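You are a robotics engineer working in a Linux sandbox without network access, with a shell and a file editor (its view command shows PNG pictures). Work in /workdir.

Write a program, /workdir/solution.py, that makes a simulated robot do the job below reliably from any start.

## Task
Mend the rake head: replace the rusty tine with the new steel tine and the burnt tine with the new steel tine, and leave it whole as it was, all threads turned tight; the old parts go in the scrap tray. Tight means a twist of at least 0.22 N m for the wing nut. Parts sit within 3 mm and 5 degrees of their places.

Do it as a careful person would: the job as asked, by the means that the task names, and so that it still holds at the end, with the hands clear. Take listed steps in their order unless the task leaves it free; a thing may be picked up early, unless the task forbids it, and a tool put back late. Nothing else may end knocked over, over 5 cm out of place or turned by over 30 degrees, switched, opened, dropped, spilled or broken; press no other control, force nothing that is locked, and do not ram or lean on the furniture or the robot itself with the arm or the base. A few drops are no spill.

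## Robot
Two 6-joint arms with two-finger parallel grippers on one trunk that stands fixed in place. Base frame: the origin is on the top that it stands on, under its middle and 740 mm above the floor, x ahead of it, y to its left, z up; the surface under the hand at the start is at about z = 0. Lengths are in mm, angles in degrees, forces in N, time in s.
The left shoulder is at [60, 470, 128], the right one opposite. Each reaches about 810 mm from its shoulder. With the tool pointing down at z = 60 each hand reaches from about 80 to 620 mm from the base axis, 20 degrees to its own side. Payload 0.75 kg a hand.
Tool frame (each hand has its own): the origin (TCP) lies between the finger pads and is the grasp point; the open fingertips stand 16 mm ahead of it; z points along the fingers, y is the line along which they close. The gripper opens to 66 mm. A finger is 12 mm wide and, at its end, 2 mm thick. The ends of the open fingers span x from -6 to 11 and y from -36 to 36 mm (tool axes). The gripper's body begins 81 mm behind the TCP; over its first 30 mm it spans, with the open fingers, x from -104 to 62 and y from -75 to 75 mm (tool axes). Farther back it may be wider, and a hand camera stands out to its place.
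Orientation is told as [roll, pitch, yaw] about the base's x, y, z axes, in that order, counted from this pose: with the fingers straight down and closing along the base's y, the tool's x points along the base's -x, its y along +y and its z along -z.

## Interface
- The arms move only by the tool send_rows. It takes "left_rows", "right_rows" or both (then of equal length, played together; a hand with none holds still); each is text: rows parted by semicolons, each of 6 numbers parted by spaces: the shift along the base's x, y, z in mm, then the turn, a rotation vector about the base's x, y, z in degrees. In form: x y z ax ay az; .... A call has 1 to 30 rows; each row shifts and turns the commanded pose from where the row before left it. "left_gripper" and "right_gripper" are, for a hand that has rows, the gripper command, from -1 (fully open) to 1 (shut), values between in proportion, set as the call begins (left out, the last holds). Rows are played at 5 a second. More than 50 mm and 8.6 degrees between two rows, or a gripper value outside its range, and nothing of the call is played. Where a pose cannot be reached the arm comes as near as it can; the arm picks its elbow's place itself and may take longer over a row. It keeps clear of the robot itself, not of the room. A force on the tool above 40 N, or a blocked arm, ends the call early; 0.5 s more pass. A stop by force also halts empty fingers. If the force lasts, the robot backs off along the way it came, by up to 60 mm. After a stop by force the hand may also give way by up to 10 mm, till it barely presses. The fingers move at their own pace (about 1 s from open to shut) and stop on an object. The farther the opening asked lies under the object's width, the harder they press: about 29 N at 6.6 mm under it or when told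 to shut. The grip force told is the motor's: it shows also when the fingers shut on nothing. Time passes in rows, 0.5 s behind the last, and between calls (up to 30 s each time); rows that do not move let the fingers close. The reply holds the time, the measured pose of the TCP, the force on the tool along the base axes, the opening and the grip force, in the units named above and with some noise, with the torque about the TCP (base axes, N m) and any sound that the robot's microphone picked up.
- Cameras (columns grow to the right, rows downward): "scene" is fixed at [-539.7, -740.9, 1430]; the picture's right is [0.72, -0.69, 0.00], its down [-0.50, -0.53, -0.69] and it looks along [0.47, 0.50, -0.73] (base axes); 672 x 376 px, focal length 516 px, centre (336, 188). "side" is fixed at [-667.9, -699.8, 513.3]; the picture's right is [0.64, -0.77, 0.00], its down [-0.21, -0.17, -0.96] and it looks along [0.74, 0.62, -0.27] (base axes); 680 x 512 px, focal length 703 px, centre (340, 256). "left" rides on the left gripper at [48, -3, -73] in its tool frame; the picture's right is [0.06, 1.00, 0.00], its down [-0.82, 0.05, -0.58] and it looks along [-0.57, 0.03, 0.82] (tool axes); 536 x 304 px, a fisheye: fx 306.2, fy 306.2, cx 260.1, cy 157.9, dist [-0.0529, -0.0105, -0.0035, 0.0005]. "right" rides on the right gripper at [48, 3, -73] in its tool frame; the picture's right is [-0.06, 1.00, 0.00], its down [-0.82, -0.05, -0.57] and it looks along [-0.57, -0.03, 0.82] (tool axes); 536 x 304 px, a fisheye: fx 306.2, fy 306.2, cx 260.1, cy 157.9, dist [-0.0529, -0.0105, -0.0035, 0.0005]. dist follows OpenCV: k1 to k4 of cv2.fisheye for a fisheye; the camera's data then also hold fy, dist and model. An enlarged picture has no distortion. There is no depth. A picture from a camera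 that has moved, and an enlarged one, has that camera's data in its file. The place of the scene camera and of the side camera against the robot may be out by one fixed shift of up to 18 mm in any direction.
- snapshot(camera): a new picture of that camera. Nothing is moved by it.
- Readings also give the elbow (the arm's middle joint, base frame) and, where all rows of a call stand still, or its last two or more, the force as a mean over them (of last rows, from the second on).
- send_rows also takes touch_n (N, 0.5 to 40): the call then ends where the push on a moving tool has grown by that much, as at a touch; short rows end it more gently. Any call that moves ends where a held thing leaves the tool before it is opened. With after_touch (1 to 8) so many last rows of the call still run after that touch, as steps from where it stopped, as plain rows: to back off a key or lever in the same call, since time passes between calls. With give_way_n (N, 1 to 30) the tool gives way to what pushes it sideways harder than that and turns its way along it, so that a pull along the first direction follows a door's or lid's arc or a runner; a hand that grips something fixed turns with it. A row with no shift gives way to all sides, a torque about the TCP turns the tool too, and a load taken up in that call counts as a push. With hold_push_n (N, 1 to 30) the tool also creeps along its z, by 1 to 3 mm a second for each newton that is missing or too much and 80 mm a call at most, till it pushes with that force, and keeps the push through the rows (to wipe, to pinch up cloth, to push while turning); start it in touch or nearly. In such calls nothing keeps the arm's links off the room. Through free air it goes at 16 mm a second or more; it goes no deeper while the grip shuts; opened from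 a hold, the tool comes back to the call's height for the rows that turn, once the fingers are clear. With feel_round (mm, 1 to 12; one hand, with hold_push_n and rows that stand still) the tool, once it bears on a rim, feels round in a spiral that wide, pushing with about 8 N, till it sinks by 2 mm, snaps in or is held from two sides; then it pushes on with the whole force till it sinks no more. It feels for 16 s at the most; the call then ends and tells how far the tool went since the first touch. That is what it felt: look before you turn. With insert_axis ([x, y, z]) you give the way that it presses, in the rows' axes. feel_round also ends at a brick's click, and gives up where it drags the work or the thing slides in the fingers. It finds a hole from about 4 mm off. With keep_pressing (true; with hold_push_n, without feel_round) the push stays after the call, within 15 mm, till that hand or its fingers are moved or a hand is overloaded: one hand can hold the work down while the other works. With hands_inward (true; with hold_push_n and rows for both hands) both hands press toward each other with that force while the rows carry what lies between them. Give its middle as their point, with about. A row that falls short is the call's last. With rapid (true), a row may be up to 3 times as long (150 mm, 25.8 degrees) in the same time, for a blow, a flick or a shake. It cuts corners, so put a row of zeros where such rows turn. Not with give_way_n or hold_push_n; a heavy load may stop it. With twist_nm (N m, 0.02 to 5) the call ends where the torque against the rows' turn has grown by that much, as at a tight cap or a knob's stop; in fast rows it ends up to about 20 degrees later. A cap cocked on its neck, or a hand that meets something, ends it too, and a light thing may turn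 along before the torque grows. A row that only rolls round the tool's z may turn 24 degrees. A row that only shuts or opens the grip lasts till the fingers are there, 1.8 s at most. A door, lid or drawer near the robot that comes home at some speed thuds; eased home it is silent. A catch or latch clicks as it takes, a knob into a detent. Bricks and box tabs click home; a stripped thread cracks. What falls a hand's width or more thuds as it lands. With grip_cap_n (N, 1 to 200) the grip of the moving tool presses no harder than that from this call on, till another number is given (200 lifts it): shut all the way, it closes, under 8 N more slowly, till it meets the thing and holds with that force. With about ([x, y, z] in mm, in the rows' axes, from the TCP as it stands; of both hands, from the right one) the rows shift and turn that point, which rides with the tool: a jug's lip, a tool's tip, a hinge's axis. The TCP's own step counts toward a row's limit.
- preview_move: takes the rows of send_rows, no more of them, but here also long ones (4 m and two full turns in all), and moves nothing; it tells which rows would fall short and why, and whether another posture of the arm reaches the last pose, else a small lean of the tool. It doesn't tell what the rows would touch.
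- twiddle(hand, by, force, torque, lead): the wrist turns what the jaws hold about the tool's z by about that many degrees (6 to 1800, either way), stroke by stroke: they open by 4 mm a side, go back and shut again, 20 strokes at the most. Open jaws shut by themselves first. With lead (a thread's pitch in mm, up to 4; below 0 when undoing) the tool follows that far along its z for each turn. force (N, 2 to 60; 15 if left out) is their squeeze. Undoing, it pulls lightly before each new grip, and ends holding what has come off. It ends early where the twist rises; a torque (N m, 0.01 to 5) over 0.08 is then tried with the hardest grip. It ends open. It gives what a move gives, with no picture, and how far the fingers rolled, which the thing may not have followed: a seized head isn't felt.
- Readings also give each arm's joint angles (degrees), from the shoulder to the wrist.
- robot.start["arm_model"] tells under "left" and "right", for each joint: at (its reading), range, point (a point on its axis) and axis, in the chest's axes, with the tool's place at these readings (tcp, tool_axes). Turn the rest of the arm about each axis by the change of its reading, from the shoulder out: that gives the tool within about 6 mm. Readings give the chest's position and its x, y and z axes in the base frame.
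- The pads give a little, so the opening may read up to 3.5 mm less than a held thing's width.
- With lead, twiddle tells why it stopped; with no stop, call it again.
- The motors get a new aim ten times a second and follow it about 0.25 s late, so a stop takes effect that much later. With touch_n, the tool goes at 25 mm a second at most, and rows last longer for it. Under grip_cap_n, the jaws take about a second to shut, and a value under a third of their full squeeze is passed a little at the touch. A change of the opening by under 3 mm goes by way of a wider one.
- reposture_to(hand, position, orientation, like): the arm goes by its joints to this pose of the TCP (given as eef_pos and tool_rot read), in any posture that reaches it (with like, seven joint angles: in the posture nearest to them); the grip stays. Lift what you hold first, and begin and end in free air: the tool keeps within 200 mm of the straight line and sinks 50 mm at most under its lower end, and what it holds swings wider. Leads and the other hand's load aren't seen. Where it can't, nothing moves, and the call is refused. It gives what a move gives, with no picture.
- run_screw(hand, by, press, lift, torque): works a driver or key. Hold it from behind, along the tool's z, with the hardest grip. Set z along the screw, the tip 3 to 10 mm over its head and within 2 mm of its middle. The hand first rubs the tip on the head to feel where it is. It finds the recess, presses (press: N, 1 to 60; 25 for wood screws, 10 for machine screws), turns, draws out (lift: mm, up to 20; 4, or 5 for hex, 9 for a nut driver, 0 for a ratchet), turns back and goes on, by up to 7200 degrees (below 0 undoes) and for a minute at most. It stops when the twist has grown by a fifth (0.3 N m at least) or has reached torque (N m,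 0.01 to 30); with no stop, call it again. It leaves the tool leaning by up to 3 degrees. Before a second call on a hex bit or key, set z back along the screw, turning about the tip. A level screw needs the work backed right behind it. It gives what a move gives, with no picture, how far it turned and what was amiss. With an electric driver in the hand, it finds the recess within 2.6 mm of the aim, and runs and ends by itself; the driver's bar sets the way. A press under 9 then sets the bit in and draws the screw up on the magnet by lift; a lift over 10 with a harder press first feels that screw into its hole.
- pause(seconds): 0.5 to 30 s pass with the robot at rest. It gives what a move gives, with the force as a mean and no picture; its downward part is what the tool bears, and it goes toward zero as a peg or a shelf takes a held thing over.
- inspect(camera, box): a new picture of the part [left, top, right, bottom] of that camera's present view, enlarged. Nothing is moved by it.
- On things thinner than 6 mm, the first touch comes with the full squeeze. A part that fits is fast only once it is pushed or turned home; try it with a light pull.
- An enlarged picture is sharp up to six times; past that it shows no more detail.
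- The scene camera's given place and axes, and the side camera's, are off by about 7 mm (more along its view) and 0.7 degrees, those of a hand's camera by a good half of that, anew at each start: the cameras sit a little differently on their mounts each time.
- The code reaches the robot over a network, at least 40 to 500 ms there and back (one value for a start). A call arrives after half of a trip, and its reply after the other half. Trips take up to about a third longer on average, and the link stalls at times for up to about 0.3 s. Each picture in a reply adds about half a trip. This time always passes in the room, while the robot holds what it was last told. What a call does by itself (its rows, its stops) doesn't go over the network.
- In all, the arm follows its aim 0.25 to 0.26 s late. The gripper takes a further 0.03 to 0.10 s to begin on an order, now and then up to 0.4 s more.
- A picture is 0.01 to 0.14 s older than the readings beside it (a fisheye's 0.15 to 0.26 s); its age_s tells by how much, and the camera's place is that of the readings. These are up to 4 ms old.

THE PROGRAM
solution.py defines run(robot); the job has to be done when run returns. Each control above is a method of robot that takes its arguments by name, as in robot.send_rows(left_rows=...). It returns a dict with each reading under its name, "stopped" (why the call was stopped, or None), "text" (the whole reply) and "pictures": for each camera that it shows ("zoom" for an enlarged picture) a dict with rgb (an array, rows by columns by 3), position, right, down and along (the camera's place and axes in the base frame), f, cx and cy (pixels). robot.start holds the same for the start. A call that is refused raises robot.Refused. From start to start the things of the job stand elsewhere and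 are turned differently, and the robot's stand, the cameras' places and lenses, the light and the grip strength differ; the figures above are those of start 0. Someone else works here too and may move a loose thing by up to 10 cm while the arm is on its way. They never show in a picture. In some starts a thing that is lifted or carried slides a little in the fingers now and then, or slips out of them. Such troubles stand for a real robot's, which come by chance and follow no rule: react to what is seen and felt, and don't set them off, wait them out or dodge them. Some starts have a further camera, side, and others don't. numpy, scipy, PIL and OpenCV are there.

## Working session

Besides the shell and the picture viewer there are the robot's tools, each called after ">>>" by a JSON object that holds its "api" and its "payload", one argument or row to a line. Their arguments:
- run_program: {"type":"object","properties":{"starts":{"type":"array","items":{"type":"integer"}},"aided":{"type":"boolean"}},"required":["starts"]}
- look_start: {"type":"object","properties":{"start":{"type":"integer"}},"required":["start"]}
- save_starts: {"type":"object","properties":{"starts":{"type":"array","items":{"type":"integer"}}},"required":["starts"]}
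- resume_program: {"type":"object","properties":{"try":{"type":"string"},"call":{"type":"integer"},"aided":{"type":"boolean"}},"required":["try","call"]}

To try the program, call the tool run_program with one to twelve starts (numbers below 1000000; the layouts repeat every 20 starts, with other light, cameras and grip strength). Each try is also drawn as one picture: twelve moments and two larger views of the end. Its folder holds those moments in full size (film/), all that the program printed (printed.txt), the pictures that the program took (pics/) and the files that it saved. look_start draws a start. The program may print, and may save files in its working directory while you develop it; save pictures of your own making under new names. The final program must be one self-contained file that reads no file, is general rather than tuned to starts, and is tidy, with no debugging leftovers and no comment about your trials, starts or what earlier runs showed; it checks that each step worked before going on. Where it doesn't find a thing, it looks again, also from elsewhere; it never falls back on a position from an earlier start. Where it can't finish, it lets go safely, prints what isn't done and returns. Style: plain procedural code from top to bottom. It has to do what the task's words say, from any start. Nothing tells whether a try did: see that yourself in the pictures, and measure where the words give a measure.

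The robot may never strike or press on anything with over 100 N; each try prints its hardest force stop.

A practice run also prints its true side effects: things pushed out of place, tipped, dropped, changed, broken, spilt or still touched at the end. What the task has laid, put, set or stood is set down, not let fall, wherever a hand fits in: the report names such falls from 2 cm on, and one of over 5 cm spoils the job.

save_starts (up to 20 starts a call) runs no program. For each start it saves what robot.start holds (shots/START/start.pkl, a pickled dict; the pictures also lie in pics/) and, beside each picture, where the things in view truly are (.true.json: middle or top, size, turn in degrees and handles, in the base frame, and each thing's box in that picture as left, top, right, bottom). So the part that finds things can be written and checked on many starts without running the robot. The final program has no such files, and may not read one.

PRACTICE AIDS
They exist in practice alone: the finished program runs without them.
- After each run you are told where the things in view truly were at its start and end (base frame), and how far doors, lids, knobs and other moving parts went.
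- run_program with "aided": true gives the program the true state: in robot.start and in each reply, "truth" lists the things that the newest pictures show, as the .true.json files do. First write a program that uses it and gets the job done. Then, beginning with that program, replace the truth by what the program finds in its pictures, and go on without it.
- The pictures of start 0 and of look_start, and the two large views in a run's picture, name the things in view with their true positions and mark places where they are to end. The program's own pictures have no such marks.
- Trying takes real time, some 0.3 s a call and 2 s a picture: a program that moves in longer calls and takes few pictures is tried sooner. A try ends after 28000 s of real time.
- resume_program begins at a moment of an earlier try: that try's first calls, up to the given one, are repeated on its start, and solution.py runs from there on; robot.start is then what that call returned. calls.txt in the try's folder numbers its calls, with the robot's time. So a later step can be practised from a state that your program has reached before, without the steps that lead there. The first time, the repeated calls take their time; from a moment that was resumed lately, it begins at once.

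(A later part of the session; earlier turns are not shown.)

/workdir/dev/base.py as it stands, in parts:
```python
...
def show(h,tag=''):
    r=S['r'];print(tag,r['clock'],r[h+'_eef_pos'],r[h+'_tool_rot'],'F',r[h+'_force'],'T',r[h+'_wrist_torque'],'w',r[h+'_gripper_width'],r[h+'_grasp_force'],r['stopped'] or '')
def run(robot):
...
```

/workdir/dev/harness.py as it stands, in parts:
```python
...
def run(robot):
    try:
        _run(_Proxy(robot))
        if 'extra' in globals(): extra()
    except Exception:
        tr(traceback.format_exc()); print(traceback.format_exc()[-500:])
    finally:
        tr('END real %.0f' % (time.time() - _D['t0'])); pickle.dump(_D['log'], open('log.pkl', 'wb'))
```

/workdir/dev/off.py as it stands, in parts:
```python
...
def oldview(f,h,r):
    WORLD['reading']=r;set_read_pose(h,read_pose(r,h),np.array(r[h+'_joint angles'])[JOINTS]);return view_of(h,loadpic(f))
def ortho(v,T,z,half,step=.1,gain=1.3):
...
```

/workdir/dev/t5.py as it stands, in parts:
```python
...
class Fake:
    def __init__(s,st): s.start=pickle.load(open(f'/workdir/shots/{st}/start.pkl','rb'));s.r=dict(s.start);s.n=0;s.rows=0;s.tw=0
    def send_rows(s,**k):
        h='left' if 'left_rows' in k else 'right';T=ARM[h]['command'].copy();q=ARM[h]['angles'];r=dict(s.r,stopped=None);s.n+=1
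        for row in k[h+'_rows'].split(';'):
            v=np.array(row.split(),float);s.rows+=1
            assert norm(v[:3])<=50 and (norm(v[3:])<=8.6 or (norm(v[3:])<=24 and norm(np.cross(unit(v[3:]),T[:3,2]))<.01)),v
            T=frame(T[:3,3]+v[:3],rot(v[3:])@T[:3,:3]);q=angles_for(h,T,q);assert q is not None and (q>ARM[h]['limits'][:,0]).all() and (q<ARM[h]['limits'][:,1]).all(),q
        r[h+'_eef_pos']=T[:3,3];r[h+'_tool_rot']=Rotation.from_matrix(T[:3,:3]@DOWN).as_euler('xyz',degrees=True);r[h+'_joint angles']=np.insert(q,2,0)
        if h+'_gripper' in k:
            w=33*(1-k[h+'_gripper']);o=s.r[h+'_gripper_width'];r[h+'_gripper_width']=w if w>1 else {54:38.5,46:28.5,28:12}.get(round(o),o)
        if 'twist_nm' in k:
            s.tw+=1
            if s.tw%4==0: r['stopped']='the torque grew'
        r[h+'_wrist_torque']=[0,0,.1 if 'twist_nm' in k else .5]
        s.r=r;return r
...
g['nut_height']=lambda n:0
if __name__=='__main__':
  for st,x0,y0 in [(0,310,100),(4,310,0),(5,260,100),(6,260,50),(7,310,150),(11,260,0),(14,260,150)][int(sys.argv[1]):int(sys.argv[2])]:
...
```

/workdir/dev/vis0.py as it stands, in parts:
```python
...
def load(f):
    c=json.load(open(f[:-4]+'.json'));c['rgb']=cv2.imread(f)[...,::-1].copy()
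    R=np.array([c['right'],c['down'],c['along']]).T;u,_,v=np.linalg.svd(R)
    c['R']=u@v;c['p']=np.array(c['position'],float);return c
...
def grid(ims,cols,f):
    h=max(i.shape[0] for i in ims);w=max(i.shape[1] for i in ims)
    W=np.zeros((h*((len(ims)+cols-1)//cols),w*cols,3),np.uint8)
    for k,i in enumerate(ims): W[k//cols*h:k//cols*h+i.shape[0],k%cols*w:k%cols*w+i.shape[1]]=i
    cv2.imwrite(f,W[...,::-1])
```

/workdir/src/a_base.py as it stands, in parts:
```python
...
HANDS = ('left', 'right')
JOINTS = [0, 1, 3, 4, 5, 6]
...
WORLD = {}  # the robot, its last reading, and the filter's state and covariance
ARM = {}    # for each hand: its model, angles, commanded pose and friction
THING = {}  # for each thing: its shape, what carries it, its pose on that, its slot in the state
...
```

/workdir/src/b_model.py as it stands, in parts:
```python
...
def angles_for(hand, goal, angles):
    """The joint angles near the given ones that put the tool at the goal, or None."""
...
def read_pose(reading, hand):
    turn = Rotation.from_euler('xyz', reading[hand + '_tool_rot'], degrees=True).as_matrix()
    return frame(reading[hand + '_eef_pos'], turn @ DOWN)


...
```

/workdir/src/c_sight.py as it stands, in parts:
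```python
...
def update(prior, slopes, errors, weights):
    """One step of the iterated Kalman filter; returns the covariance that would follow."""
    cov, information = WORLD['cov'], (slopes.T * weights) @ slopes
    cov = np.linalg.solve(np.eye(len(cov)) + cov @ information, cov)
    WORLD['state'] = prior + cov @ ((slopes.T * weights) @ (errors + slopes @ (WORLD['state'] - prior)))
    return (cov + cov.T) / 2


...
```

>>> {"api": "run_program", "payload": {
  "starts": [0,4,5,7]
}}

```text
start 0: the program ran to its end; ended at 1003 s after 547 calls; force stops 0; side effects: rake keeper is still touched; picture: runs/011_start0/film.png
truly, at the start (base frame, mm): steel tine middle [310.0, 280.0, 72.0], turned -90.0 degrees; steel tine middle [310.0, 240.0, 72.0], turned -90.0 degrees; steel tine middle [310.0, 200.0, 72.0], turned -90.0 degrees; steel tine middle [310.0, 160.0, 72.0], turned -90.0 degrees; steel tine middle [310.0, 120.0, 72.0], turned -90.0 degrees; steel tine middle [286.0, 474.0, 79.0], turned -90.0 degrees; steel tine middle [310.0, 40.0, 72.0], turned -90.0 degrees; steel tine middle [286.0, 418.0, 79.0], turned -90.0 degrees; steel tine middle [310.0, -40.0, 72.0], turned -90.0 degrees; steel tine middle [310.0, -80.0, 72.0], turned -90.0 degrees; keeper strip middle [310.0, 100.0, 127.0], turned -90.0 degrees; wing nut middle [310.0, 260.0, 144.0], turned -90.0 degrees; wing nut middle [310.0, 100.0, 144.0], turned -90.0 degrees; wing nut middle [310.0, -60.0, 144.0], turned -90.0 degrees; rusty tine middle [310.0, 80.0, 72.0], turned -90.0 degrees; burnt tine middle [310.0, 0.0, 72.0], turned -90.0 degrees
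truly, at the end (base frame, mm): steel tine middle [310.0, 280.0, 72.0], turned -90.0 degrees; steel tine middle [310.0, 240.0, 73.0], turned -90.0 degrees; steel tine middle [309.0, 200.0, 73.0], turned -90.0 degrees; steel tine middle [309.0, 160.0, 74.0], turned -90.0 degrees; steel tine middle [309.0, 120.0, 74.0], turned -90.0 degrees; steel tine middle [286.0, 474.0, 79.0], turned -90.0 degrees; steel tine middle [309.0, 40.0, 75.0], turned -90.0 degrees; steel tine middle [286.0, 418.0, 79.0], turned -90.0 degrees; steel tine middle [309.0, -40.0, 76.0], turned -90.0 degrees; steel tine middle [310.0, -79.0, 77.0], turned -90.0 degrees; keeper strip middle [306.0, 99.0, 163.0], turned -89.0 degrees; wing nut middle [101.0, 250.0, 11.0], turned 179.0 degrees; wing nut middle [99.0, 130.0, 11.0], turned 132.0 degrees; wing nut middle [151.0, -191.0, 11.0], turned 180.0 degrees; rusty tine middle [309.0, 80.0, 75.0], turned -90.0 degrees; burnt tine middle [309.0, 0.0, 76.0], turned -90.0 degrees
 ~~~~^^^^^^^^^^^^^^^
  File "solution.py", line 1450, in run
    take_strip_off()
    ~~~~~~~~~~~~~~^^
  File "solution.py", line 1538, in g
    try: r = f(*a, **k)
             ~^^^^^^^^^
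  File "solution.py", line 1218, in take_strip_off
    require(see_strip(hand), 'the keeper strip has left the jaws')
    ~~~~~~~^^^^^^^^^^^^^^^^^^^^^^^^^^^^^^^^^^^^^^^^^^^^^^^^^^^^^^^
  File "solution.py", line 771, in require
    raise RuntimeError(complaint)
RuntimeError: the keeper strip has left the jaws

start 4: the program ran to its end; ended at 804 s after 495 calls; force stops 0; side effects: none; picture: runs/011_start4/film.png
truly, at the start (base frame, mm): steel tine middle [310.0, 100.0, 72.0], turned -90.0 degrees; steel tine middle [310.0, 60.0, 72.0], turned -90.0 degrees; steel tine middle [310.0, 20.0, 72.0], turned -90.0 degrees; steel tine middle [286.0, 374.0, 79.0], turned -90.0 degrees; steel tine middle [310.0, -60.0, 72.0], turned -90.0 degrees; steel tine middle [286.0, 318.0, 79.0], turned -90.0 degrees; steel tine middle [310.0, -140.0, 72.0], turned -90.0 degrees; steel tine middle [310.0, -180.0, 72.0], turned -90.0 degrees; keeper strip middle [310.0, 0.0, 127.0], turned -90.0 degrees; wing nut middle [310.0, 160.0, 144.0], turned -90.0 degrees; wing nut middle [310.0, 0.0, 144.0], turned -90.0 degrees; wing nut middle [310.0, -160.0, 144.0], turned -90.0 degrees; rusty tine middle [310.0, -20.0, 72.0], turned -90.0 degrees; burnt tine middle [310.0, -100.0, 72.0], turned -90.0 degrees; scrap tray top [310.0, -365.0, 4.0], turned -90.0 degrees; rake beam middle [375.0, 0.0, 114.0], turned -90.0 degrees
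truly, at the end (base frame, mm): steel tine middle [310.0, 101.0, 72.0], turned -90.0 degrees; steel tine middle [310.0, 61.0, 72.0], turned -90.0 degrees; steel tine middle [310.0, 21.0, 72.0], turned -90.0 degrees; steel tine middle [286.0, 374.0, 79.0], turned -90.0 degrees; steel tine middle [310.0, -59.0, 72.0], turned -90.0 degrees; steel tine middle [286.0, 318.0, 79.0], turned -90.0 degrees; steel tine middle [310.0, -139.0, 72.0], turned -90.0 degrees; steel tine middle [310.0, -179.0, 72.0], turned -90.0 degrees; keeper strip middle [310.0, 1.0, 127.0], turned -90.0 degrees; wing nut middle [174.0, 279.0, 11.0], turned 179.0 degrees; wing nut middle [236.0, -599.0, 11.0], turned -134.0 degrees; wing nut middle [95.0, -168.0, 11.0], turned -44.0 degrees; rusty tine middle [311.0, -19.0, 72.0], turned -90.0 degrees; burnt tine middle [310.0, -99.0, 72.0], turned -90.0 degrees; scrap tray top [310.0, -365.0, 4.0], turned -90.0 degrees; rake beam middle [375.0, 1.0, 114.0], turned -90.0 degrees
~~^^
  File "solution.py", line 1538, in g
    try: r = f(*a, **k)
             ~^^^^^^^^^
  File "solution.py", line 1216, in take_strip_off
    grasp_strip(hand)
    ~~~~~~~~~~~^^^^^^
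  File "solution.py", line 1199, in grasp_strip
    require(see_strip(hand), 'the keeper strip is not where it was')
    ~~~~~~~^^^^^^^^^^^^^^^^^^^^^^^^^^^^^^^^^^^^^^^^^^^^^^^^^^^^^^^^^
  File "solution.py", line 771, in require
    raise RuntimeError(complaint)
RuntimeError: the keeper strip is not where it was

start 5: the program ran to its end; ended at 16 s after 7 calls; force stops 0; side effects: none; picture: runs/011_start5/film.png
truly, at the start (base frame, mm): steel tine middle [260.0, 280.0, 72.0], turned -90.0 degrees; steel tine middle [260.0, 240.0, 72.0], turned -90.0 degrees; steel tine middle [260.0, 200.0, 72.0], turned -90.0 degrees; steel tine middle [260.0, 160.0, 72.0], turned -90.0 degrees; steel tine middle [260.0, 120.0, 72.0], turned -90.0 degrees; steel tine middle [236.0, 474.0, 79.0], turned -90.0 degrees; steel tine middle [260.0, 40.0, 72.0], turned -90.0 degrees; steel tine middle [236.0, 418.0, 79.0], turned -90.0 degrees; steel tine middle [260.0, -40.0, 72.0], turned -90.0 degrees; steel tine middle [260.0, -80.0, 72.0], turned -90.0 degrees; keeper strip middle [260.0, 100.0, 127.0], turned -90.0 degrees; wing nut middle [260.0, 260.0, 144.0], turned -90.0 degrees; wing nut middle [260.0, 100.0, 144.0], turned -90.0 degrees; wing nut middle [260.0, -60.0, 144.0], turned -90.0 degrees; rusty tine middle [260.0, 80.0, 72.0], turned -90.0 degrees; burnt tine middle [260.0, 0.0, 72.0], turned -90.0 degrees
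truly, at the end (base frame, mm): steel tine middle [260.0, 280.0, 72.0], turned -90.0 degrees; steel tine middle [260.0, 240.0, 72.0], turned -90.0 degrees; steel tine middle [260.0, 200.0, 72.0], turned -90.0 degrees; steel tine middle [260.0, 160.0, 72.0], turned -90.0 degrees; steel tine middle [260.0, 120.0, 72.0], turned -90.0 degrees; steel tine middle [236.0, 474.0, 79.0], turned -90.0 degrees; steel tine middle [260.0, 40.0, 72.0], turned -90.0 degrees; steel tine middle [236.0, 418.0, 79.0], turned -90.0 degrees; steel tine middle [260.0, -40.0, 72.0], turned -90.0 degrees; steel tine middle [260.0, -80.0, 72.0], turned -90.0 degrees; keeper strip middle [260.0, 100.0, 127.0], turned -90.0 degrees; wing nut middle [260.0, 260.0, 144.0], turned -90.0 degrees; wing nut middle [260.0, 100.0, 144.0], turned -90.0 degrees; wing nut middle [260.0, -60.0, 144.0], turned -90.0 degrees; rusty tine middle [260.0, 80.0, 72.0], turned -90.0 degrees; burnt tine middle [260.0, 0.0, 72.0], turned -90.0 degrees
s, k in rolls if angles is not None)[1])
    ~~~~~~~~~~~~~~~^^^^^^^^^^^^^^^^^^^^^^^^^^^^^^^^^^^^^^^^^^^^^^^^^^^^^^^^^^^^^^^^^^^^^^^^^^^^^^^^^^^^^^^^^^^^^^^^^
  File "solution.py", line 1001, in reach_round_nut
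    require(spot_nut(look(hand), nut, [2, 2, 1]), 'a wing nut is not where it was')
    ~~~~~~~^^^^^^^^^^^^^^^^^^^^^^^^^^^^^^^^^^^^^^^^^^^^^^^^^^^^^^^^^^^^^^^^^^^^^^^^
  File "solution.py", line 771, in require
    raise RuntimeError(complaint)
RuntimeError: a wing nut is not where it was

start 7: the program ran to its end; ended at 237 s after 154 calls; force stops 0; side effects: none; picture: runs/011_start7/film.png
truly, at the start (base frame, mm): steel tine middle [310.0, 330.0, 72.0], turned -90.0 degrees; steel tine middle [310.0, 290.0, 72.0], turned -90.0 degrees; steel tine middle [310.0, 250.0, 72.0], turned -90.0 degrees; steel tine middle [310.0, 210.0, 72.0], turned -90.0 degrees; steel tine middle [310.0, 170.0, 72.0], turned -90.0 degrees; steel tine middle [286.0, 524.0, 79.0], turned -90.0 degrees; steel tine middle [310.0, 90.0, 72.0], turned -90.0 degrees; steel tine middle [286.0, 468.0, 79.0], turned -90.0 degrees; steel tine middle [310.0, 10.0, 72.0], turned -90.0 degrees; keeper strip middle [310.0, 150.0, 127.0], turned -90.0 degrees; wing nut middle [310.0, 310.0, 144.0], turned -90.0 degrees; wing nut middle [310.0, 150.0, 144.0], turned -90.0 degrees; wing nut middle [310.0, -10.0, 144.0], turned -90.0 degrees; rusty tine middle [310.0, 130.0, 72.0], turned -90.0 degrees; burnt tine middle [310.0, 50.0, 72.0], turned -90.0 degrees; scrap tray top [310.0, -215.0, 4.0], turned -90.0 degrees
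truly, at the end (base frame, mm): steel tine middle [309.0, 329.0, 72.0], turned -90.0 degrees; steel tine middle [309.0, 289.0, 72.0], turned -90.0 degrees; steel tine middle [309.0, 249.0, 72.0], turned -90.0 degrees; steel tine middle [309.0, 209.0, 72.0], turned -90.0 degrees; steel tine middle [309.0, 169.0, 72.0], turned -90.0 degrees; steel tine middle [286.0, 524.0, 79.0], turned -90.0 degrees; steel tine middle [309.0, 89.0, 72.0], turned -90.0 degrees; steel tine middle [286.0, 468.0, 79.0], turned -90.0 degrees; steel tine middle [309.0, 9.0, 72.0], turned -90.0 degrees; keeper strip middle [309.0, 149.0, 127.0], turned -90.0 degrees; wing nut middle [309.0, 309.0, 144.0], turned -90.0 degrees; wing nut middle [309.0, 149.0, 144.0], turned -90.0 degrees; wing nut middle [310.0, -25.0, 144.0], turned 37.0 degrees; rusty tine middle [309.0, 129.0, 72.0], turned -90.0 degrees; burnt tine middle [309.0, 49.0, 72.0], turned -90.0 degrees; scrap tray top [310.0, -215.0, 4.0], turned -90.0 degrees
^^^^^^
  File "solution.py", line 1052, in unscrew
    centre_on_nut(hand, nut)
    ~~~~~~~~~~~~~^^^^^^^^^^^
  File "solution.py", line 1008, in centre_on_nut
    require(spot_nut(look(hand), nut, [1.2, 1.2, 1.2]), 'the wing nut does not show between the jaws')
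    ~~~~~~~^^^^^^^^^^^^^^^^^^^^^^^^^^^^^^^^^^^^^^^^^^^^^^^^^^^^^^^^^^^^^^^^^^^^^^^^^^^^^^^^^^^^^^^^^^^
  File "solution.py", line 771, in require
    raise RuntimeError(complaint)
RuntimeError: the wing nut does not show between the jaws
```

```bash
cd /workdir && sed -i "s/print(traceback.format_exc()\[-500:\])/print(traceback.format_exc().splitlines()[-1])/" dev/harness.py && ls runs/011_start5 && head -50 runs/011_start5/trace.txt | cut -c1-200; echo; grep -v "^ *File\|^    " runs/011_start7/trace.txt | tail -62 | cut -c1-170
```

```text
calls.txt
ck01_4.pkl
film
film.png
log.pkl
pics
printed.txt
s0002.pkl
s0004.pkl
s0007.pkl
solution.py
trace.txt
v0002.jpg
v0004.jpg
v0007.jpg
   0 ==== step 1 survey real 0
   0  travel left <190.0 220.0 315.0 y-0.0 t0.0>
   1   = off [-0.   1.9  4.4  0.6  0.3 -0.4] F[ 4.  -5.9  4.8] Tz-0.07 w66.0
   2  fit view2 True [0. 0. 0. 0. 0. 0.] fingers 0.92
   2  search stand <252.0 108.0 0.0 y3.0 t0.0>
   2  fit view2 True [ 4.19 -0.08 -0.9   0.1  -1.07  0.36] stand 0.84 rake 0.65 strip 0.92
   2  search tray None
   2  search block <248.0 444.0 0.0 y-0.0 t0.0>
   2  fit view2 True [ 0.08  0.65  0.59  0.18 -0.12 -0.55] block 0.93
   2  travel right <190.0 -220.0 315.0 y-0.0 t0.0>
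   3   = off [-1.4  -0.7  -1.3  -1.5   0.8   0.31] F[-2.1 -5.4 -6.2] Tz0.11 w66.0
   4  fit view4 True [0. 0. 0. 0. 0. 0.] fingers 0.95
   4  search stand <224.0 56.0 0.0 y6.0 t0.0>
   4  fit view4 True [  0.02   5.52 -13.42  -2.68   0.68   0.52] stand 0.54 rake 0.78 strip 0.71
   4  search tray <272.0 -252.0 0.0 y-0.0 t0.0>
   4 ==== step 2 take_nut_off -160 real 24
   4  travel left <260.0 340.0 290.0 y-0.0 t0.0>
   5   = off [-2.6   0.97  4.44  0.18 -0.06 -0.14] F[ 4.1 -3.3  5.4] Tz0.15 w66.0
   5  travel right <266.3 -63.8 187.0 y1.5 t0.0> right_gripper=-0.64
   6   = off [-1.42 -2.57 -5.55 -1.27  0.55 -0.54] F[-5.6 -7.1 -1.9] Tz-0.10 w54.0
   7  fit view7 True [-2.81 -1.57  5.26 -0.19 -0.44 -0.08] stand 0.41 rake 0.73 strip 0.71
   7  pin view7 [nut,-160] 0.30 on rake [   2.97 -162.12  133.69] [-0.   -0.    9.95]
   7  pin view7 [nut,-160] 0.30 on rake [   2.87 -162.13  133.62] [-0.   -0.   12.83]
   7  pin view7 [nut,-160] 0.30 on rake [   2.73 -161.82  133.71] [-0.   -0.   28.84]
   7  pin view7 [nut,-160] 0.28 on rake [   2.55 -161.75  133.73] [-0.   -0.   41.26]
   7  pin view7 [nut,-160] 0.25 on rake [   2.83 -161.74  133.23] [-0.   -0.   79.99]
   7  pin view7 [nut,-160] 0.23 on rake [   2.81 -161.69  133.45] [  0.     0.   101.36]
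   7  pin view7 [nut,-160] 0.27 on rake [   2.49 -161.57  133.87] [  0.    -0.   170.79]
   7 Traceback (most recent call last):
  File "solution.py", line 1555, in run
    _run(_Proxy(robot))
    ~~~~^^^^^^^^^^^^^^^
  File "solution.py", line 1449, in run
    take_nut_off(y)
    ~~~~~~~~~~~~^^^
  File "solution.py", line 1538, in g
    try: r = f(*a, **k)
             ~^^^^^^^^^
  File "solution.py", line 1172, in take_nut_off
    unscrew(hand, nut)
    ~~~~~~~^^^^^^^^^^^
  File "solution.py", line 1039, in unscrew
    reach_round_nut(hand, nut, min((abs(angles[5] * sign + 60), k) for angles, k in rolls if angles is not None)[1])
    ~~~~~~~~~~~~~~~^^^^^^^^^^^^^^^^^^^^^^^^^^^^^^^^^^^^^^^^^^^^^^^^^^^^^^^^^^^^^^^^^^^^^^^^^^^^^^^^^^^^^^^^^^^^^^^^^
  File "solution.py", line 1001, in reach_round_nut
    require(spot_nut(look(hand), nut, [2, 2, 1]), 'a wing nut is not where it was')
    ~~~~~~~^^^^^^^^^^^^^^^^^^^^^^^^^^^^^^^^^^^^^^^^^^^^^^^^^^^^^^^^^^^^^^^^^^^^^^^^
  File "solution.py", line 771, in require
    raise RuntimeError(complaint)
RuntimeError: a wing nut is not where it was

 124    = off [-1.94 -3.11 -0.96 -1.09  0.63  0.2 ] F[4.9 9.9 1. ] Tz0.01 w54.4
 124   move right <302.4 -11.2 156.5 y-30.7 t0.0>
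 125    = off [-1.94 -3.12 -0.88 -1.09  0.64  0.2 ] F[5.7 8.7 1.2] Tz-0.01 w54.4
 125   = off [-1.94 -3.12 -0.88 -1.09  0.64  0.2 ] F[5.7 8.7 1.2] Tz-0.01 w54.4
 126  180.15 <302.6 -10.1 155.4 y148.7 t0.3> F[ 4.4  7.4 -1.3] Tz-0.11 w36.4
 127  -180 <299.9 -14.4 156.0 y-29.9 t1.6> F[ 0.2 -0.7 -2.4] Tz0.05 w54.4
 128  fit view128 True [-0.09  0.17  0.03 -0.   -0.07  0.28] stand 0.81 rake 0.71 strip 0.66
 128  pin view128 [nut,-160] 0.62 on rake [   0.29 -161.69  139.28] [ -0.     0.   149.07]
 128  settle right <302.3 -11.2 157.3 y-31.4 t0.0>
 128   move right <302.3 -11.2 157.3 y-31.4 t0.0>
 129    = off [-1.17 -3.14 -0.57 -1.32  0.34  0.34] F[6.1 9.3 1.1] Tz0.08 w54.4
 129   move right <302.3 -11.2 157.3 y-31.4 t0.0>
 130    = off [-1.16 -3.22 -0.46 -1.31  0.34  0.33] F[3.4 7.8 1.3] Tz0.11 w54.4
 130   move right <302.3 -11.2 157.3 y-31.4 t0.0>
 131    = off [-0.46 -3.53 -0.23 -1.27  0.43  0.22] F[4.6 8.  1.4] Tz0.05 w54.4
 131   move right <302.3 -11.2 157.3 y-31.4 t0.0>
 132    = off [-1.14 -3.31 -0.18 -1.16  0.6   0.23] F[ 0.9  1.8 -2.4] Tz0.06 w54.4
 132   move right <302.3 -11.2 157.3 y-31.4 t0.0>
 133    = off [-1.34 -3.31  0.06 -1.24  0.65  0.23] F[ 1.6  1.2 -1.8] Tz0.09 w54.4
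 133   move right <302.3 -11.2 157.3 y-31.4 t0.0>
 134    = off [-2.4  -3.13  0.31 -1.22  0.63  0.23] F[ 2.2  1.8 -1.3] Tz0.07 w54.4
 134   move right <302.3 -11.2 157.3 y-31.4 t0.0>
 135    = off [-1.08 -2.47  0.52 -0.87  0.55  0.12] F[ 6.  12.2  2.5] Tz0.02 w54.4
 136   = off [-0.97 -2.43  0.2  -0.85  0.54  0.02] F[ 5.  10.5  2.4] Tz0.03 w54.4
 137  180.99 <303.2 -11.8 157.7 y148.6 t0.5> F[ 1.2  4.5 -4.6] Tz-0.12 w37.1
 138  -180 <301.3 -14.8 159.5 y-29.9 t1.4> F[ 3.2  5.7 -0.4] Tz0.06 w54.4
 139  179.21 <304.0 -12.3 162.8 y147.4 t0.5> F[ -3.1  -4.5 -10.5] Tz-0.11 w38.2
 140  -180 <302.2 -15.6 159.8 y-31.2 t1.5> F[ 3.2  5.3 -0.8] Tz0.04 w54.0
 141  fit view141 True [-0.37  0.   -0.1  -0.06  0.03  0.43] stand 0.83 rake 0.78 strip 0.75
 141  pin view141 [nut,-160] 0.63 on rake [   0.01 -161.78  139.94] [ -0.     0.   142.25]
 141  settle right <302.1 -11.4 157.9 y-38.2 t0.0>
 141   move right <302.1 -11.4 157.9 y-38.2 t0.0>
 142    = off [-1.68 -3.15 -1.37 -1.07  0.63  0.43] F[ 2.5  3.8 -0.5] Tz0.08 w54.0
 142   move right <302.1 -11.4 157.9 y-38.2 t0.0>
 143    = off [-2.31 -3.77 -1.35 -1.27  0.65  0.43] F[ 0.3 -0.2 -3.3] Tz0.05 w54.0
 143   move right <302.1 -11.4 157.9 y-38.2 t0.0>
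 144    = off [-1.2  -3.29  0.63 -1.05  0.37  0.41] F[-1.7 -2.9 -4.5] Tz0.04 w54.0
 144   move right <302.1 -11.4 157.9 y-38.2 t0.0>
 145    = off [-0.05 -2.24  0.33 -0.65  0.23  0.31] F[ 7.9 14.2  3.6] Tz0.06 w54.0
 146   move right <302.1 -11.4 157.9 y-38.2 t0.0>
 147    = off [-1.53 -4.63  1.03 -1.26  0.71  0.21] F[-2.5 -7.  -4.6] Tz0.05 w54.0
 147   move right <302.1 -11.4 157.9 y-38.2 t0.0>
 148    = off [-2.05 -4.24  1.3  -1.18  0.66  0.3 ] F[-0.7 -3.3 -2.8] Tz0.09 w54.0
 148   move right <302.1 -11.4 157.9 y-38.2 t0.0>
 149    = off [-2.04 -4.14  1.54 -1.18  0.66  0.3 ] F[-1.5 -3.5 -2.4] Tz0.10 w54.0
 149   = off [-2.04 -4.14  1.54 -1.18  0.66  0.3 ] F[-1.5 -3.5 -2.4] Tz0.10 w54.0
 150  187.63 <303.3 -12.9 165.5 y148.6 t0.1> F[-1.5 -3.9 -2.3] Tz-0.11 w38.2
 151  -180 <300.3 -13.1 160.3 y-29.9 t0.7> F[ 7.9 12.4  3.8] Tz0.07 w54.0
 152  179.51 <310.1 -20.6 168.3 y146.8 t0.6> F[ 4.1 -2.4  1.3] Tz-0.08 w11.5
 153  -180 <298.3 -13.6 165.5 y-30.3 t0.5> F[4.5 7.5 2.3] Tz0.04 w54.0
 154  fit view154 True [-0.2   0.05  0.2  -0.03 -0.07  0.47] stand 0.82 rake 0.72 strip 0.78
 154  pin view154 [nut,-160] 0.27 on rake [  -3.41 -160.1   140.25] [ -0.     0.   160.63]
 154  pin view154 [nut,-160] 0.27 on rake [  -3.37 -159.99  140.08] [ -0.     0.   160.64]
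 154  pin view154 [nut,-160] 0.28 on rake [  -3.86 -159.85  140.89] [ -0.     0.   160.99]
 154  pin view154 [nut,-160] 0.25 on rake [   0.74 -161.68  139.62] [   0.      0.   -118.42]
 154  pin view154 [nut,-160] 0.22 on rake [  -0.01 -160.77  140.19] [   0.      0.   -113.32]
 154  pin view154 [nut,-160] 0.24 on rake [  -1.38 -162.2   139.2 ] [ -0.    -0.   -84.04]
 154  pin view154 [nut,-160] 0.22 on rake [  -2.15 -161.2   138.9 ] [ -0.    -0.   -50.51]
 154 Traceback (most recent call last):
RuntimeError: the wing nut does not show between the jaws

 154 END real 502
```

```bash
cd /workdir && for s in 0 4; do grep -n "==== step" runs/011_start$s/trace.txt; awk '/take_strip_off/{f=1} /Traceback/{f=0} f' runs/011_start$s/trace.txt | cut -c1-170 | head -50; done
```

```text
1:   0 ==== step 1 survey real 0
28:   9 ==== step 2 take_nut_off -160 real 45
265: 164 ==== step 3 take_nut_off 0 real 619
596: 382 ==== step 4 take_nut_off 160 real 1261
865: 523 ==== step 5 take_strip_off real 1737
 523 ==== step 5 take_strip_off real 1737
 523  travel left <311.8 104.3 178.2 y91.1 t0.0> left_gripper=-0.39
 525   = off [-1.97  1.97  3.17  0.88  0.61 -0.43] F[ 1.3 -1.4  2.7] Tz-0.08 w46.2
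 526  fit view526 True [ 0.23 -0.04 -1.07  0.04  0.06  0.07] stand 0.96 rake 0.00 strip 1.00 block 1.00
 526  pin view526 mark 0.65 on rake [ -0.04  -0.9  148.  ] [0. 0. 0.]
 526  settle left <311.8 104.1 166.2 y91.1 t0.0> tolerance=1.50
 526   move left <311.8 104.1 166.2 y91.1 t0.0>
 527    = off [-2.24  1.89  3.63  0.83  0.41 -0.3 ] F[ 4.9 -7.1  2.2] Tz-0.09 w46.2
 528   move left <311.8 104.1 166.2 y91.1 t0.0>
 529    = off [-3.34  1.29  0.57  1.09  0.87 -0.32] F[ 3.2 -6.  -0.5] Tz0.09 w46.2
 529   move left <311.8 104.1 166.2 y91.1 t0.0>
 530    = off [-2.25  1.94  3.19  0.66  0.5  -0.22] F[ 4.6 -7.4  0.3] Tz0.03 w46.2
 531   move left <311.8 104.1 166.2 y91.1 t0.0>
 532    = off [-1.8   2.55  0.91  1.17  0.67  0.07] F[ 4.8 -8.2  0.9] Tz-0.08 w46.2
 532   move left <311.8 104.1 166.2 y91.1 t0.0>
 533    = off [-2.75  2.22  1.6   0.89  0.88 -0.03] F[ 3.8 -6.6 -0.5] Tz0.08 w46.2
 533   move left <311.8 104.1 166.2 y91.1 t0.0>
 534    = off [-1.29  2.69  4.46  0.62  0.23 -0.12] F[ 5.6 -9.1  1.8] Tz0.01 w46.2
 534   = off [-1.29  2.69  4.46  0.62  0.23 -0.12] F[ 5.6 -9.1  1.8] Tz0.01 w46.2
 534  move left <311.8 104.1 138.2 y91.1 t0.0> speed=7
 535   = off [-2.05  2.39  2.28  0.96  0.65 -0.15] F[ 0.8 -0.8  2.9] Tz0.10 w46.2
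 536  fit view536 True [-0.18 -0.49 -0.06 -0.09  0.01 -0.04] stand 0.90 strip 0.95 rake 1.00
 536  settle left <311.9 103.9 138.1 y91.1 t0.0> tolerance=0.50
 537   move left <311.9 103.9 138.1 y91.1 t0.0>
 538    = off [-1.78  2.98 -0.37  1.47  0.94 -0.08] F[ 2.3 -4.3 -2.6] Tz-0.07 w46.2
 538   move left <311.9 103.9 138.1 y91.1 t0.0>
 539    = off [-2.07  3.16  3.3   1.07  0.67  0.02] F[ 3.4 -5.4 -1.1] Tz-0.09 w46.2
 539   move left <311.9 103.9 138.1 y91.1 t0.0>
 540    = off [-2.06  3.16  3.5   1.07  0.67  0.02] F[ 2.8 -4.4 -1.5] Tz0.04 w46.2
 540   move left <311.9 103.9 138.1 y91.1 t0.0>
 541    = off [-2.06  3.15  3.6   1.07  0.67  0.02] F[ 2.3 -4.3 -1.1] Tz0.03 w46.2
 541   move left <311.9 103.9 138.1 y91.1 t0.0>
 542    = off [-2.05  3.17  3.8   0.97  0.67  0.01] F[ 2.  -3.8 -0.7] Tz0.02 w46.2
 542   move left <311.9 103.9 138.1 y91.1 t0.0>
 543    = off [-2.03  2.12  1.51  0.89  0.84  0.02] F[ 0.7 -1.4  3.6] Tz0.05 w46.2
 544   = off [-2.25  2.57  1.24  1.09  0.93  0.01] F[-1.3  2.   0. ] Tz0.04 w46.2
 545  0 <310.3 107.9 139.5 y91.2 t1.7> F[-3.5  6.5  0.3] Tz-0.01 w29.7
 545  move left <310.3 107.9 181.5 y91.2 t1.7> speed=6
 546   = off [-2.19 -1.78 -5.1   0.96  0.84 -0.09] F[ -0.4  -1.2 -14.2] Tz0.31 w29.7
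 547  fit view547 False [0. 0. 0. 0. 0. 0.] stand 0.49 strip 0.26 block 1.00 rake 0.82
    take_strip_off()
    ~~~~~~~~~~~~~~^^
  File "solution.py", line 1538, in g
    try: r = f(*a, **k)
             ~^^^^^^^^^
  File "solution.py", line 1218, in take_strip_off
    require(see_strip(hand), 'the keeper strip has left the jaws')
    ~~~~~~~^^^^^^^^^^^^^^^^^^^^^^^^^^^^^^^^^^^^^^^^^^^^^^^^^^^^^^^
  File "solution.py", line 771, in require
    raise RuntimeError(complaint)
1:   0 ==== step 1 survey real 0
28:   9 ==== step 2 take_nut_off -160 real 44
269: 185 ==== step 3 take_nut_off 0 real 607
542: 340 ==== step 4 take_nut_off 160 real 1057
831: 492 ==== step 5 take_strip_off real 1508
 492 ==== step 5 take_strip_off real 1508
 492  travel left <260.0 340.0 290.0 y-0.0 t0.0>
 493   = off [ 1.51  1.97  5.44  0.45  0.98 -0.18] F[-3.8  1.6 -4.8] Tz-0.08 w53.6
 493  travel right <313.9 -1.2 178.1 y89.5 t0.0> right_gripper=-0.39
 494   = off [  0.92   4.59 -22.11  -2.47   1.3   -1.19] F[ -6.6 -14.4  -4.3] Tz-0.11 w46.0
 495  fit view495 False [0. 0. 0. 0. 0. 0.] stand 0.91 block 0.00
    take_strip_off()
    ~~~~~~~~~~~~~~^^
  File "solution.py", line 1538, in g
    try: r = f(*a, **k)
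             ~^^^^^^^^^
  File "solution.py", line 1216, in take_strip_off
    grasp_strip(hand)
    ~~~~~~~~~~~^^^^^^
  File "solution.py", line 1199, in grasp_strip
    require(see_strip(hand), 'the keeper strip is not where it was')
    ~~~~~~~^^^^^^^^^^^^^^^^^^^^^^^^^^^^^^^^^^^^^^^^^^^^^^^^^^^^^^^^^
  File "solution.py", line 771, in require
    raise RuntimeError(complaint)
RuntimeError: the keeper strip is not where it was

 495 END real 1520
```

View /workdir/runs/011_start5/v0007.jpg

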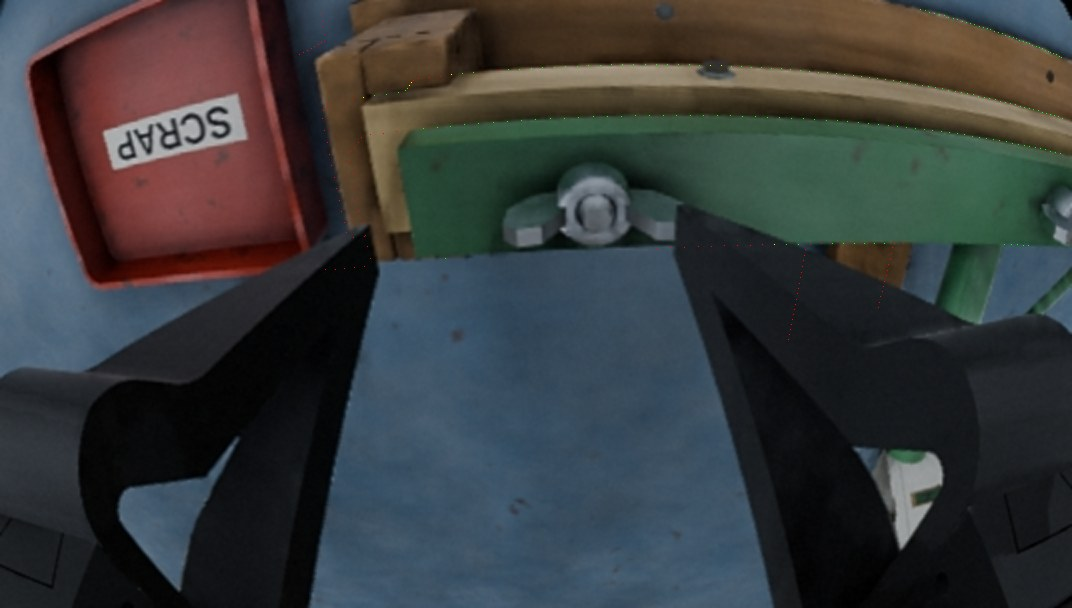

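View /workdir/runs/011_start5/v0004.jpg

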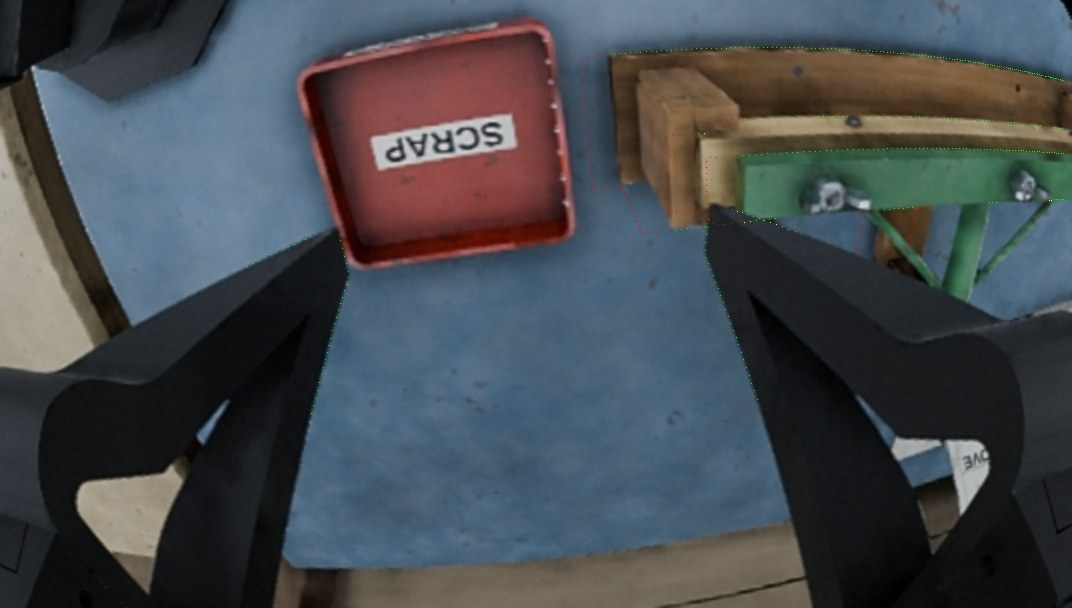

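```bash
cd /workdir && cat > dev/fr.py <<'E'
import pickle,sys,numpy as np
np.set_printoptions(suppress=True,linewidth=220,precision=2,floatmode='fixed',sign=' ')
L=pickle.load(open(sys.argv[1]+'/log.pkl','rb'));a,b=int(sys.argv[2]),int(sys.argv[3])
for e in L:
    if a<=e['n']<=b and 'target' in e: print(e['n'],'err',e['target']-e['got'],'lag',e['lag'],*(['sag',e['fric'][0],'band',e['fric'][1]] if e['n']==a else []))
E
python3 dev/fr.py runs/011_start0 525 544; python3 dev/fr.py runs/011_start7 129 149;  python3 dev/fr.py runs/011_start4 494 494
```

```text
525 err [-0.06 -0.17  0.85 -0.00 -1.75  0.36] lag [-0.34  0.43  1.09  0.09 -1.91  0.48] sag [ 0.00  0.00  0.00  0.00  0.00  0.00] band [ 0.30  0.70  0.30  0.15  0.20  0.15]
527 err [-0.16 -0.00  0.70  0.13 -1.61  0.13] lag [ 0.10 -0.63  1.14  0.03 -1.90  0.36]
528 err [-0.18 -0.18 -0.08  0.07 -1.51  0.04] lag [-0.08  0.31  0.37 -0.02 -1.83  0.26]
529 err [-0.22 -0.37  0.65 -0.10 -1.67  0.11] lag [-0.48 -0.99  1.02 -0.01 -1.95 -0.03]
530 err [-0.08  0.06  0.51 -0.04 -1.40  0.14] lag [-0.52 -0.93  0.96 -0.17 -1.70  0.28]
531 err [ 0.03 -0.06 -0.02  0.11 -1.33  0.16] lag [-0.41  0.41  0.43 -0.02 -1.65  0.39]
532 err [-0.05 -0.30  0.61  0.11 -1.66 -0.14] lag [-0.47 -0.92  1.04  0.21 -1.94  0.09]
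533 err [-0.03 -0.15  0.52 -0.22 -1.60  0.02] lag [-0.48 -1.07  0.97 -0.03 -1.90 -0.12]
534 err [-0.01  0.23  0.51  0.16 -1.38  0.09] lag [-0.46 -0.82  0.96  0.07 -1.68 -0.03]
535 err [-0.05 -0.10  0.58  0.00 -1.64  0.11] lag [-0.49  0.52  1.02  0.11 -1.94  0.07]
537 err [-0.04  0.02 -0.12 -0.03 -1.63  0.18] lag [-0.44  0.38  0.33  0.05 -1.94  0.38]
538 err [ 0.00 -0.53  0.71  0.06 -1.93  0.07] lag [-0.43 -1.16  1.04 -0.05 -2.21  0.30]
539 err [-0.01 -0.00  0.64  0.05 -1.90 -0.04] lag [-0.44 -1.04  1.09  0.19 -2.20  0.19]
540 err [-0.01  0.00  0.67  0.05 -1.93 -0.04] lag [-0.46 -1.04  1.12  0.24 -2.23 -0.17]
541 err [-0.01  0.01  0.68  0.05 -1.95 -0.04] lag [-0.46 -1.03  1.13  0.28 -2.25 -0.21]
542 err [ 0.01  0.07  0.63  0.00 -1.88 -0.00] lag [-0.43 -0.96  1.08  0.22 -2.18 -0.22]
543 err [ 0.02 -0.21  0.60 -0.19 -1.60  0.04] lag [-0.41  0.41  1.05 -0.01 -1.90 -0.18]
544 err [-0.01  0.13  0.03 -0.10 -1.00 -0.00] lag [-0.42  0.55  0.48 -0.20 -1.31 -0.18]
129 err [-0.07 -0.36  0.50  0.32 -1.47  0.28] lag [-0.35 -1.41  1.00  0.38 -1.74  0.51] sag [ 0.00  0.00  0.00  0.00  0.00  0.00] band [ 0.30  0.70  0.30  0.15  0.20  0.15]
130 err [-0.07 -0.34  0.48  0.32 -1.47  0.28] lag [-0.42 -1.39  0.93  0.54 -1.77  0.51]
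131 err [ 0.05 -0.36  0.56  0.22 -1.53  0.29] lag [-0.37 -1.41  1.03  0.44 -1.84  0.52]
132 err [ 0.05 -0.31  0.49  0.02 -1.49  0.28] lag [ 0.32 -1.36  0.92  0.24 -1.78  0.50]
133 err [ 0.03 -0.38  0.67  0.01 -1.69  0.26] lag [ 0.36 -1.44  1.14  0.24 -2.00  0.48]
134 err [-0.08 -0.26  0.51  0.01 -1.62  0.15] lag [ 0.28 -1.31  0.92  0.24 -1.91  0.38]
135 err [ 0.05 -0.26  0.54 -0.08 -1.31  0.16] lag [-0.22 -1.31  1.00  0.15 -1.57  0.39]
136 err [ 0.01 -0.00 -0.06  0.06 -0.69  0.04] lag [-0.21 -1.05  0.38  0.20 -0.99  0.25]
142 err [ 0.02 -0.20  0.07 -0.05 -1.12  0.45] lag [ 0.28 -1.18  0.52  0.01 -1.39  0.68]
143 err [-0.04 -0.14 -0.04  0.02 -1.26  0.39] lag [ 0.24 -1.19  0.41 -0.12 -1.58  0.62]
144 err [-0.01 -0.11  0.30  0.17 -1.29  0.41] lag [-0.28 -1.16  0.09  0.05 -1.60  0.64]
145 err [ 0.07 -0.11  0.25  0.10 -0.83  0.39] lag [-0.21 -1.16  0.51  0.06 -1.09  0.61]
146 err [ 0.03  0.00 -0.08  0.10 -1.40  0.33] lag [-0.18 -1.05  0.35  0.12 -1.75  0.57]
147 err [ 0.10 -0.08  0.33 -0.03 -1.69  0.31] lag [ 0.37 -1.13  0.71  0.00 -1.99  0.53]
148 err [ 0.03 -0.02  0.28 -0.02 -1.61  0.32] lag [ 0.40 -1.07  0.71 -0.01 -1.89  0.56]
149 err [ 0.02 -0.05  0.37 -0.02 -1.67  0.32] lag [ 0.42 -1.10  0.84 -0.04 -1.99  0.54]
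494 err [-0.15 -4.22  3.39 -0.00 -1.96 -1.33] lag [ 0.12 -1.61  3.56 -0.14 -3.40 -0.90] sag [ 0.00  1.73  0.53  0.00 -2.29  0.00] band [ 0.30  1.00  0.41  0.15  0.96  0.15]
```

```bash
cd /workdir/dev && cat > fr2.py <<'E'
from off import *
import off
def data(run,st):
    s=pickle.load(open(f'/workdir/runs/{run}/s0002.pkl','rb'));L=pickle.load(open(f'/workdir/runs/{run}/log.pkl','rb'))
    WORLD.update(s['world']);ARM.update(s['arm']);THING.update(s['thing'])
    out={h:[] for h in HANDS};prev={h:None for h in HANDS}
    for e in L:
        if e['name']!='send_rows':continue
        h='left' if 'left_rows' in e['args'] else 'right';r=e['r']
        q=angles_for(h,read_pose(r,h),np.array(r[h+'_joint angles'])[JOINTS])
        if 'target' in e and prev[h] is not None:
            out[h].append(dict(n=e['n'],q=q,qr=np.array(r[h+'_joint angles'])[JOINTS],lag=e['lag'],mv=q-prev[h],last=e['target']-(e['before'] if e['before'] is not None else e['got']-(q-prev[h])),w=r[h+'_gripper_width'],gf=r[h+'_grasp_force'],lev=e['lever'],pose=read_pose(r,h)))
        prev[h]=q
    return out
if __name__=='__main__':
  import matplotlib;matplotlib.use('Agg');import matplotlib.pyplot as plt
  fig,ax=plt.subplots(6,4,figsize=(20,13))
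  for c,(run,h) in enumerate([('011_start0','right'),('011_start0','left'),('011_start4','right'),('011_start4','left')]):
    D=[d for d in data(run,0)[h] if d['gf']<5]
    for j in range(6):
        ax[j,c].scatter([d['n'] for d in D],[d['lag'][j] for d in D],c=[np.clip(d['mv'][j],-.2,.2) for d in D],cmap='bwr',s=14,edgecolors='k',linewidths=.3)
        ax[j,c].plot([d['n'] for d in D],[d['q'][j]/60 for d in D],'g-',lw=.6);ax[j,c].grid()
    ax[0,c].set_title(run+h)
  plt.tight_layout();plt.savefig('/workdir/pics/lag.png',dpi=75)
E
python3 fr2.py
```

```text
Traceback (most recent call last):
  File "/workdir/dev/fr2.py", line 16, in <module>
    import matplotlib;matplotlib.use('Agg');import matplotlib.pyplot as plt
    ^^^^^^^^^^^^^^^^^
ModuleNotFoundError: No module named 'matplotlib'
```

```bash
cd /workdir/dev && cat > plot.py <<'E'
import cv2,numpy as np
def panel(x,y,c=None,line=None,w=400,h=160,title='',yr=None):
    im=np.full((h,w,3),255,np.uint8);x=np.array(x,float);y=np.array(y,float)
    lo,hi=yr or (np.floor(min(y.min(),0)*2)/2,np.ceil(max(y.max(),0)*2)/2);hi=max(hi,lo+.5)
    X=lambda v:int(28+(v-x.min())/(np.ptp(x)+1e-9)*(w-34));Y=lambda v:int(h-8-(v-lo)/(hi-lo)*(h-16))
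    st=.5 if hi-lo<3.1 else 1 if hi-lo<8 else round((hi-lo)/6)
    for v in np.arange(np.ceil(lo/st)*st,hi+.01,st): cv2.line(im,(26,Y(v)),(w,Y(v)),(120,)*3 if v==0 else (220,)*3);cv2.putText(im,'%.1f'%v,(0,Y(v)+3),0,.3,(0,0,0),1)
    if line is not None:
        l=np.array(line,float);l=lo+(l-l.min())/(np.ptp(l)+1e-9)*(hi-lo)
        for i in range(len(x)-1): cv2.line(im,(X(x[i]),Y(l[i])),(X(x[i+1]),Y(l[i+1])),(0,180,0))
    for i in range(len(x)):
        k=0 if c is None else c[i];cv2.circle(im,(X(x[i]),Y(y[i])),2,(0,0,255) if k>.05 else (255,0,0) if k<-.05 else (150,150,150),-1)
    cv2.putText(im,title+' x %.1f..%.1f'%(x.min(),x.max()),(30,10),0,.35,(0,0,0),1);return im
def grid(rows,out): cv2.imwrite('/workdir/pics/'+out,np.vstack([np.hstack(r) for r in rows]))
E
python3 - <<'E'
s=open('/workdir/dev/fr2.py').read()
s=s[:s.index("  import matplotlib")]+'''  from plot import *
  cols=[]
  for run,h in [('011_start0','right'),('011_start0','left'),('011_start4','right'),('011_start4','left')]:
    D=[d for d in data(run,0)[h] if d['gf']<5]
    cols.append([panel(range(len(D)),[d['lag'][j] for d in D],[d['mv'][j] for d in D],[d['q'][j] for d in D],w=370,h=150,title=run[4:]+h+' j%d'%j) for j in range(6)])
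  grid(list(zip(*cols)),'lag.png')
'''
open('/workdir/dev/fr2.py','w').write(s)
E
python3 fr2.py
```

```text
(no output)
```

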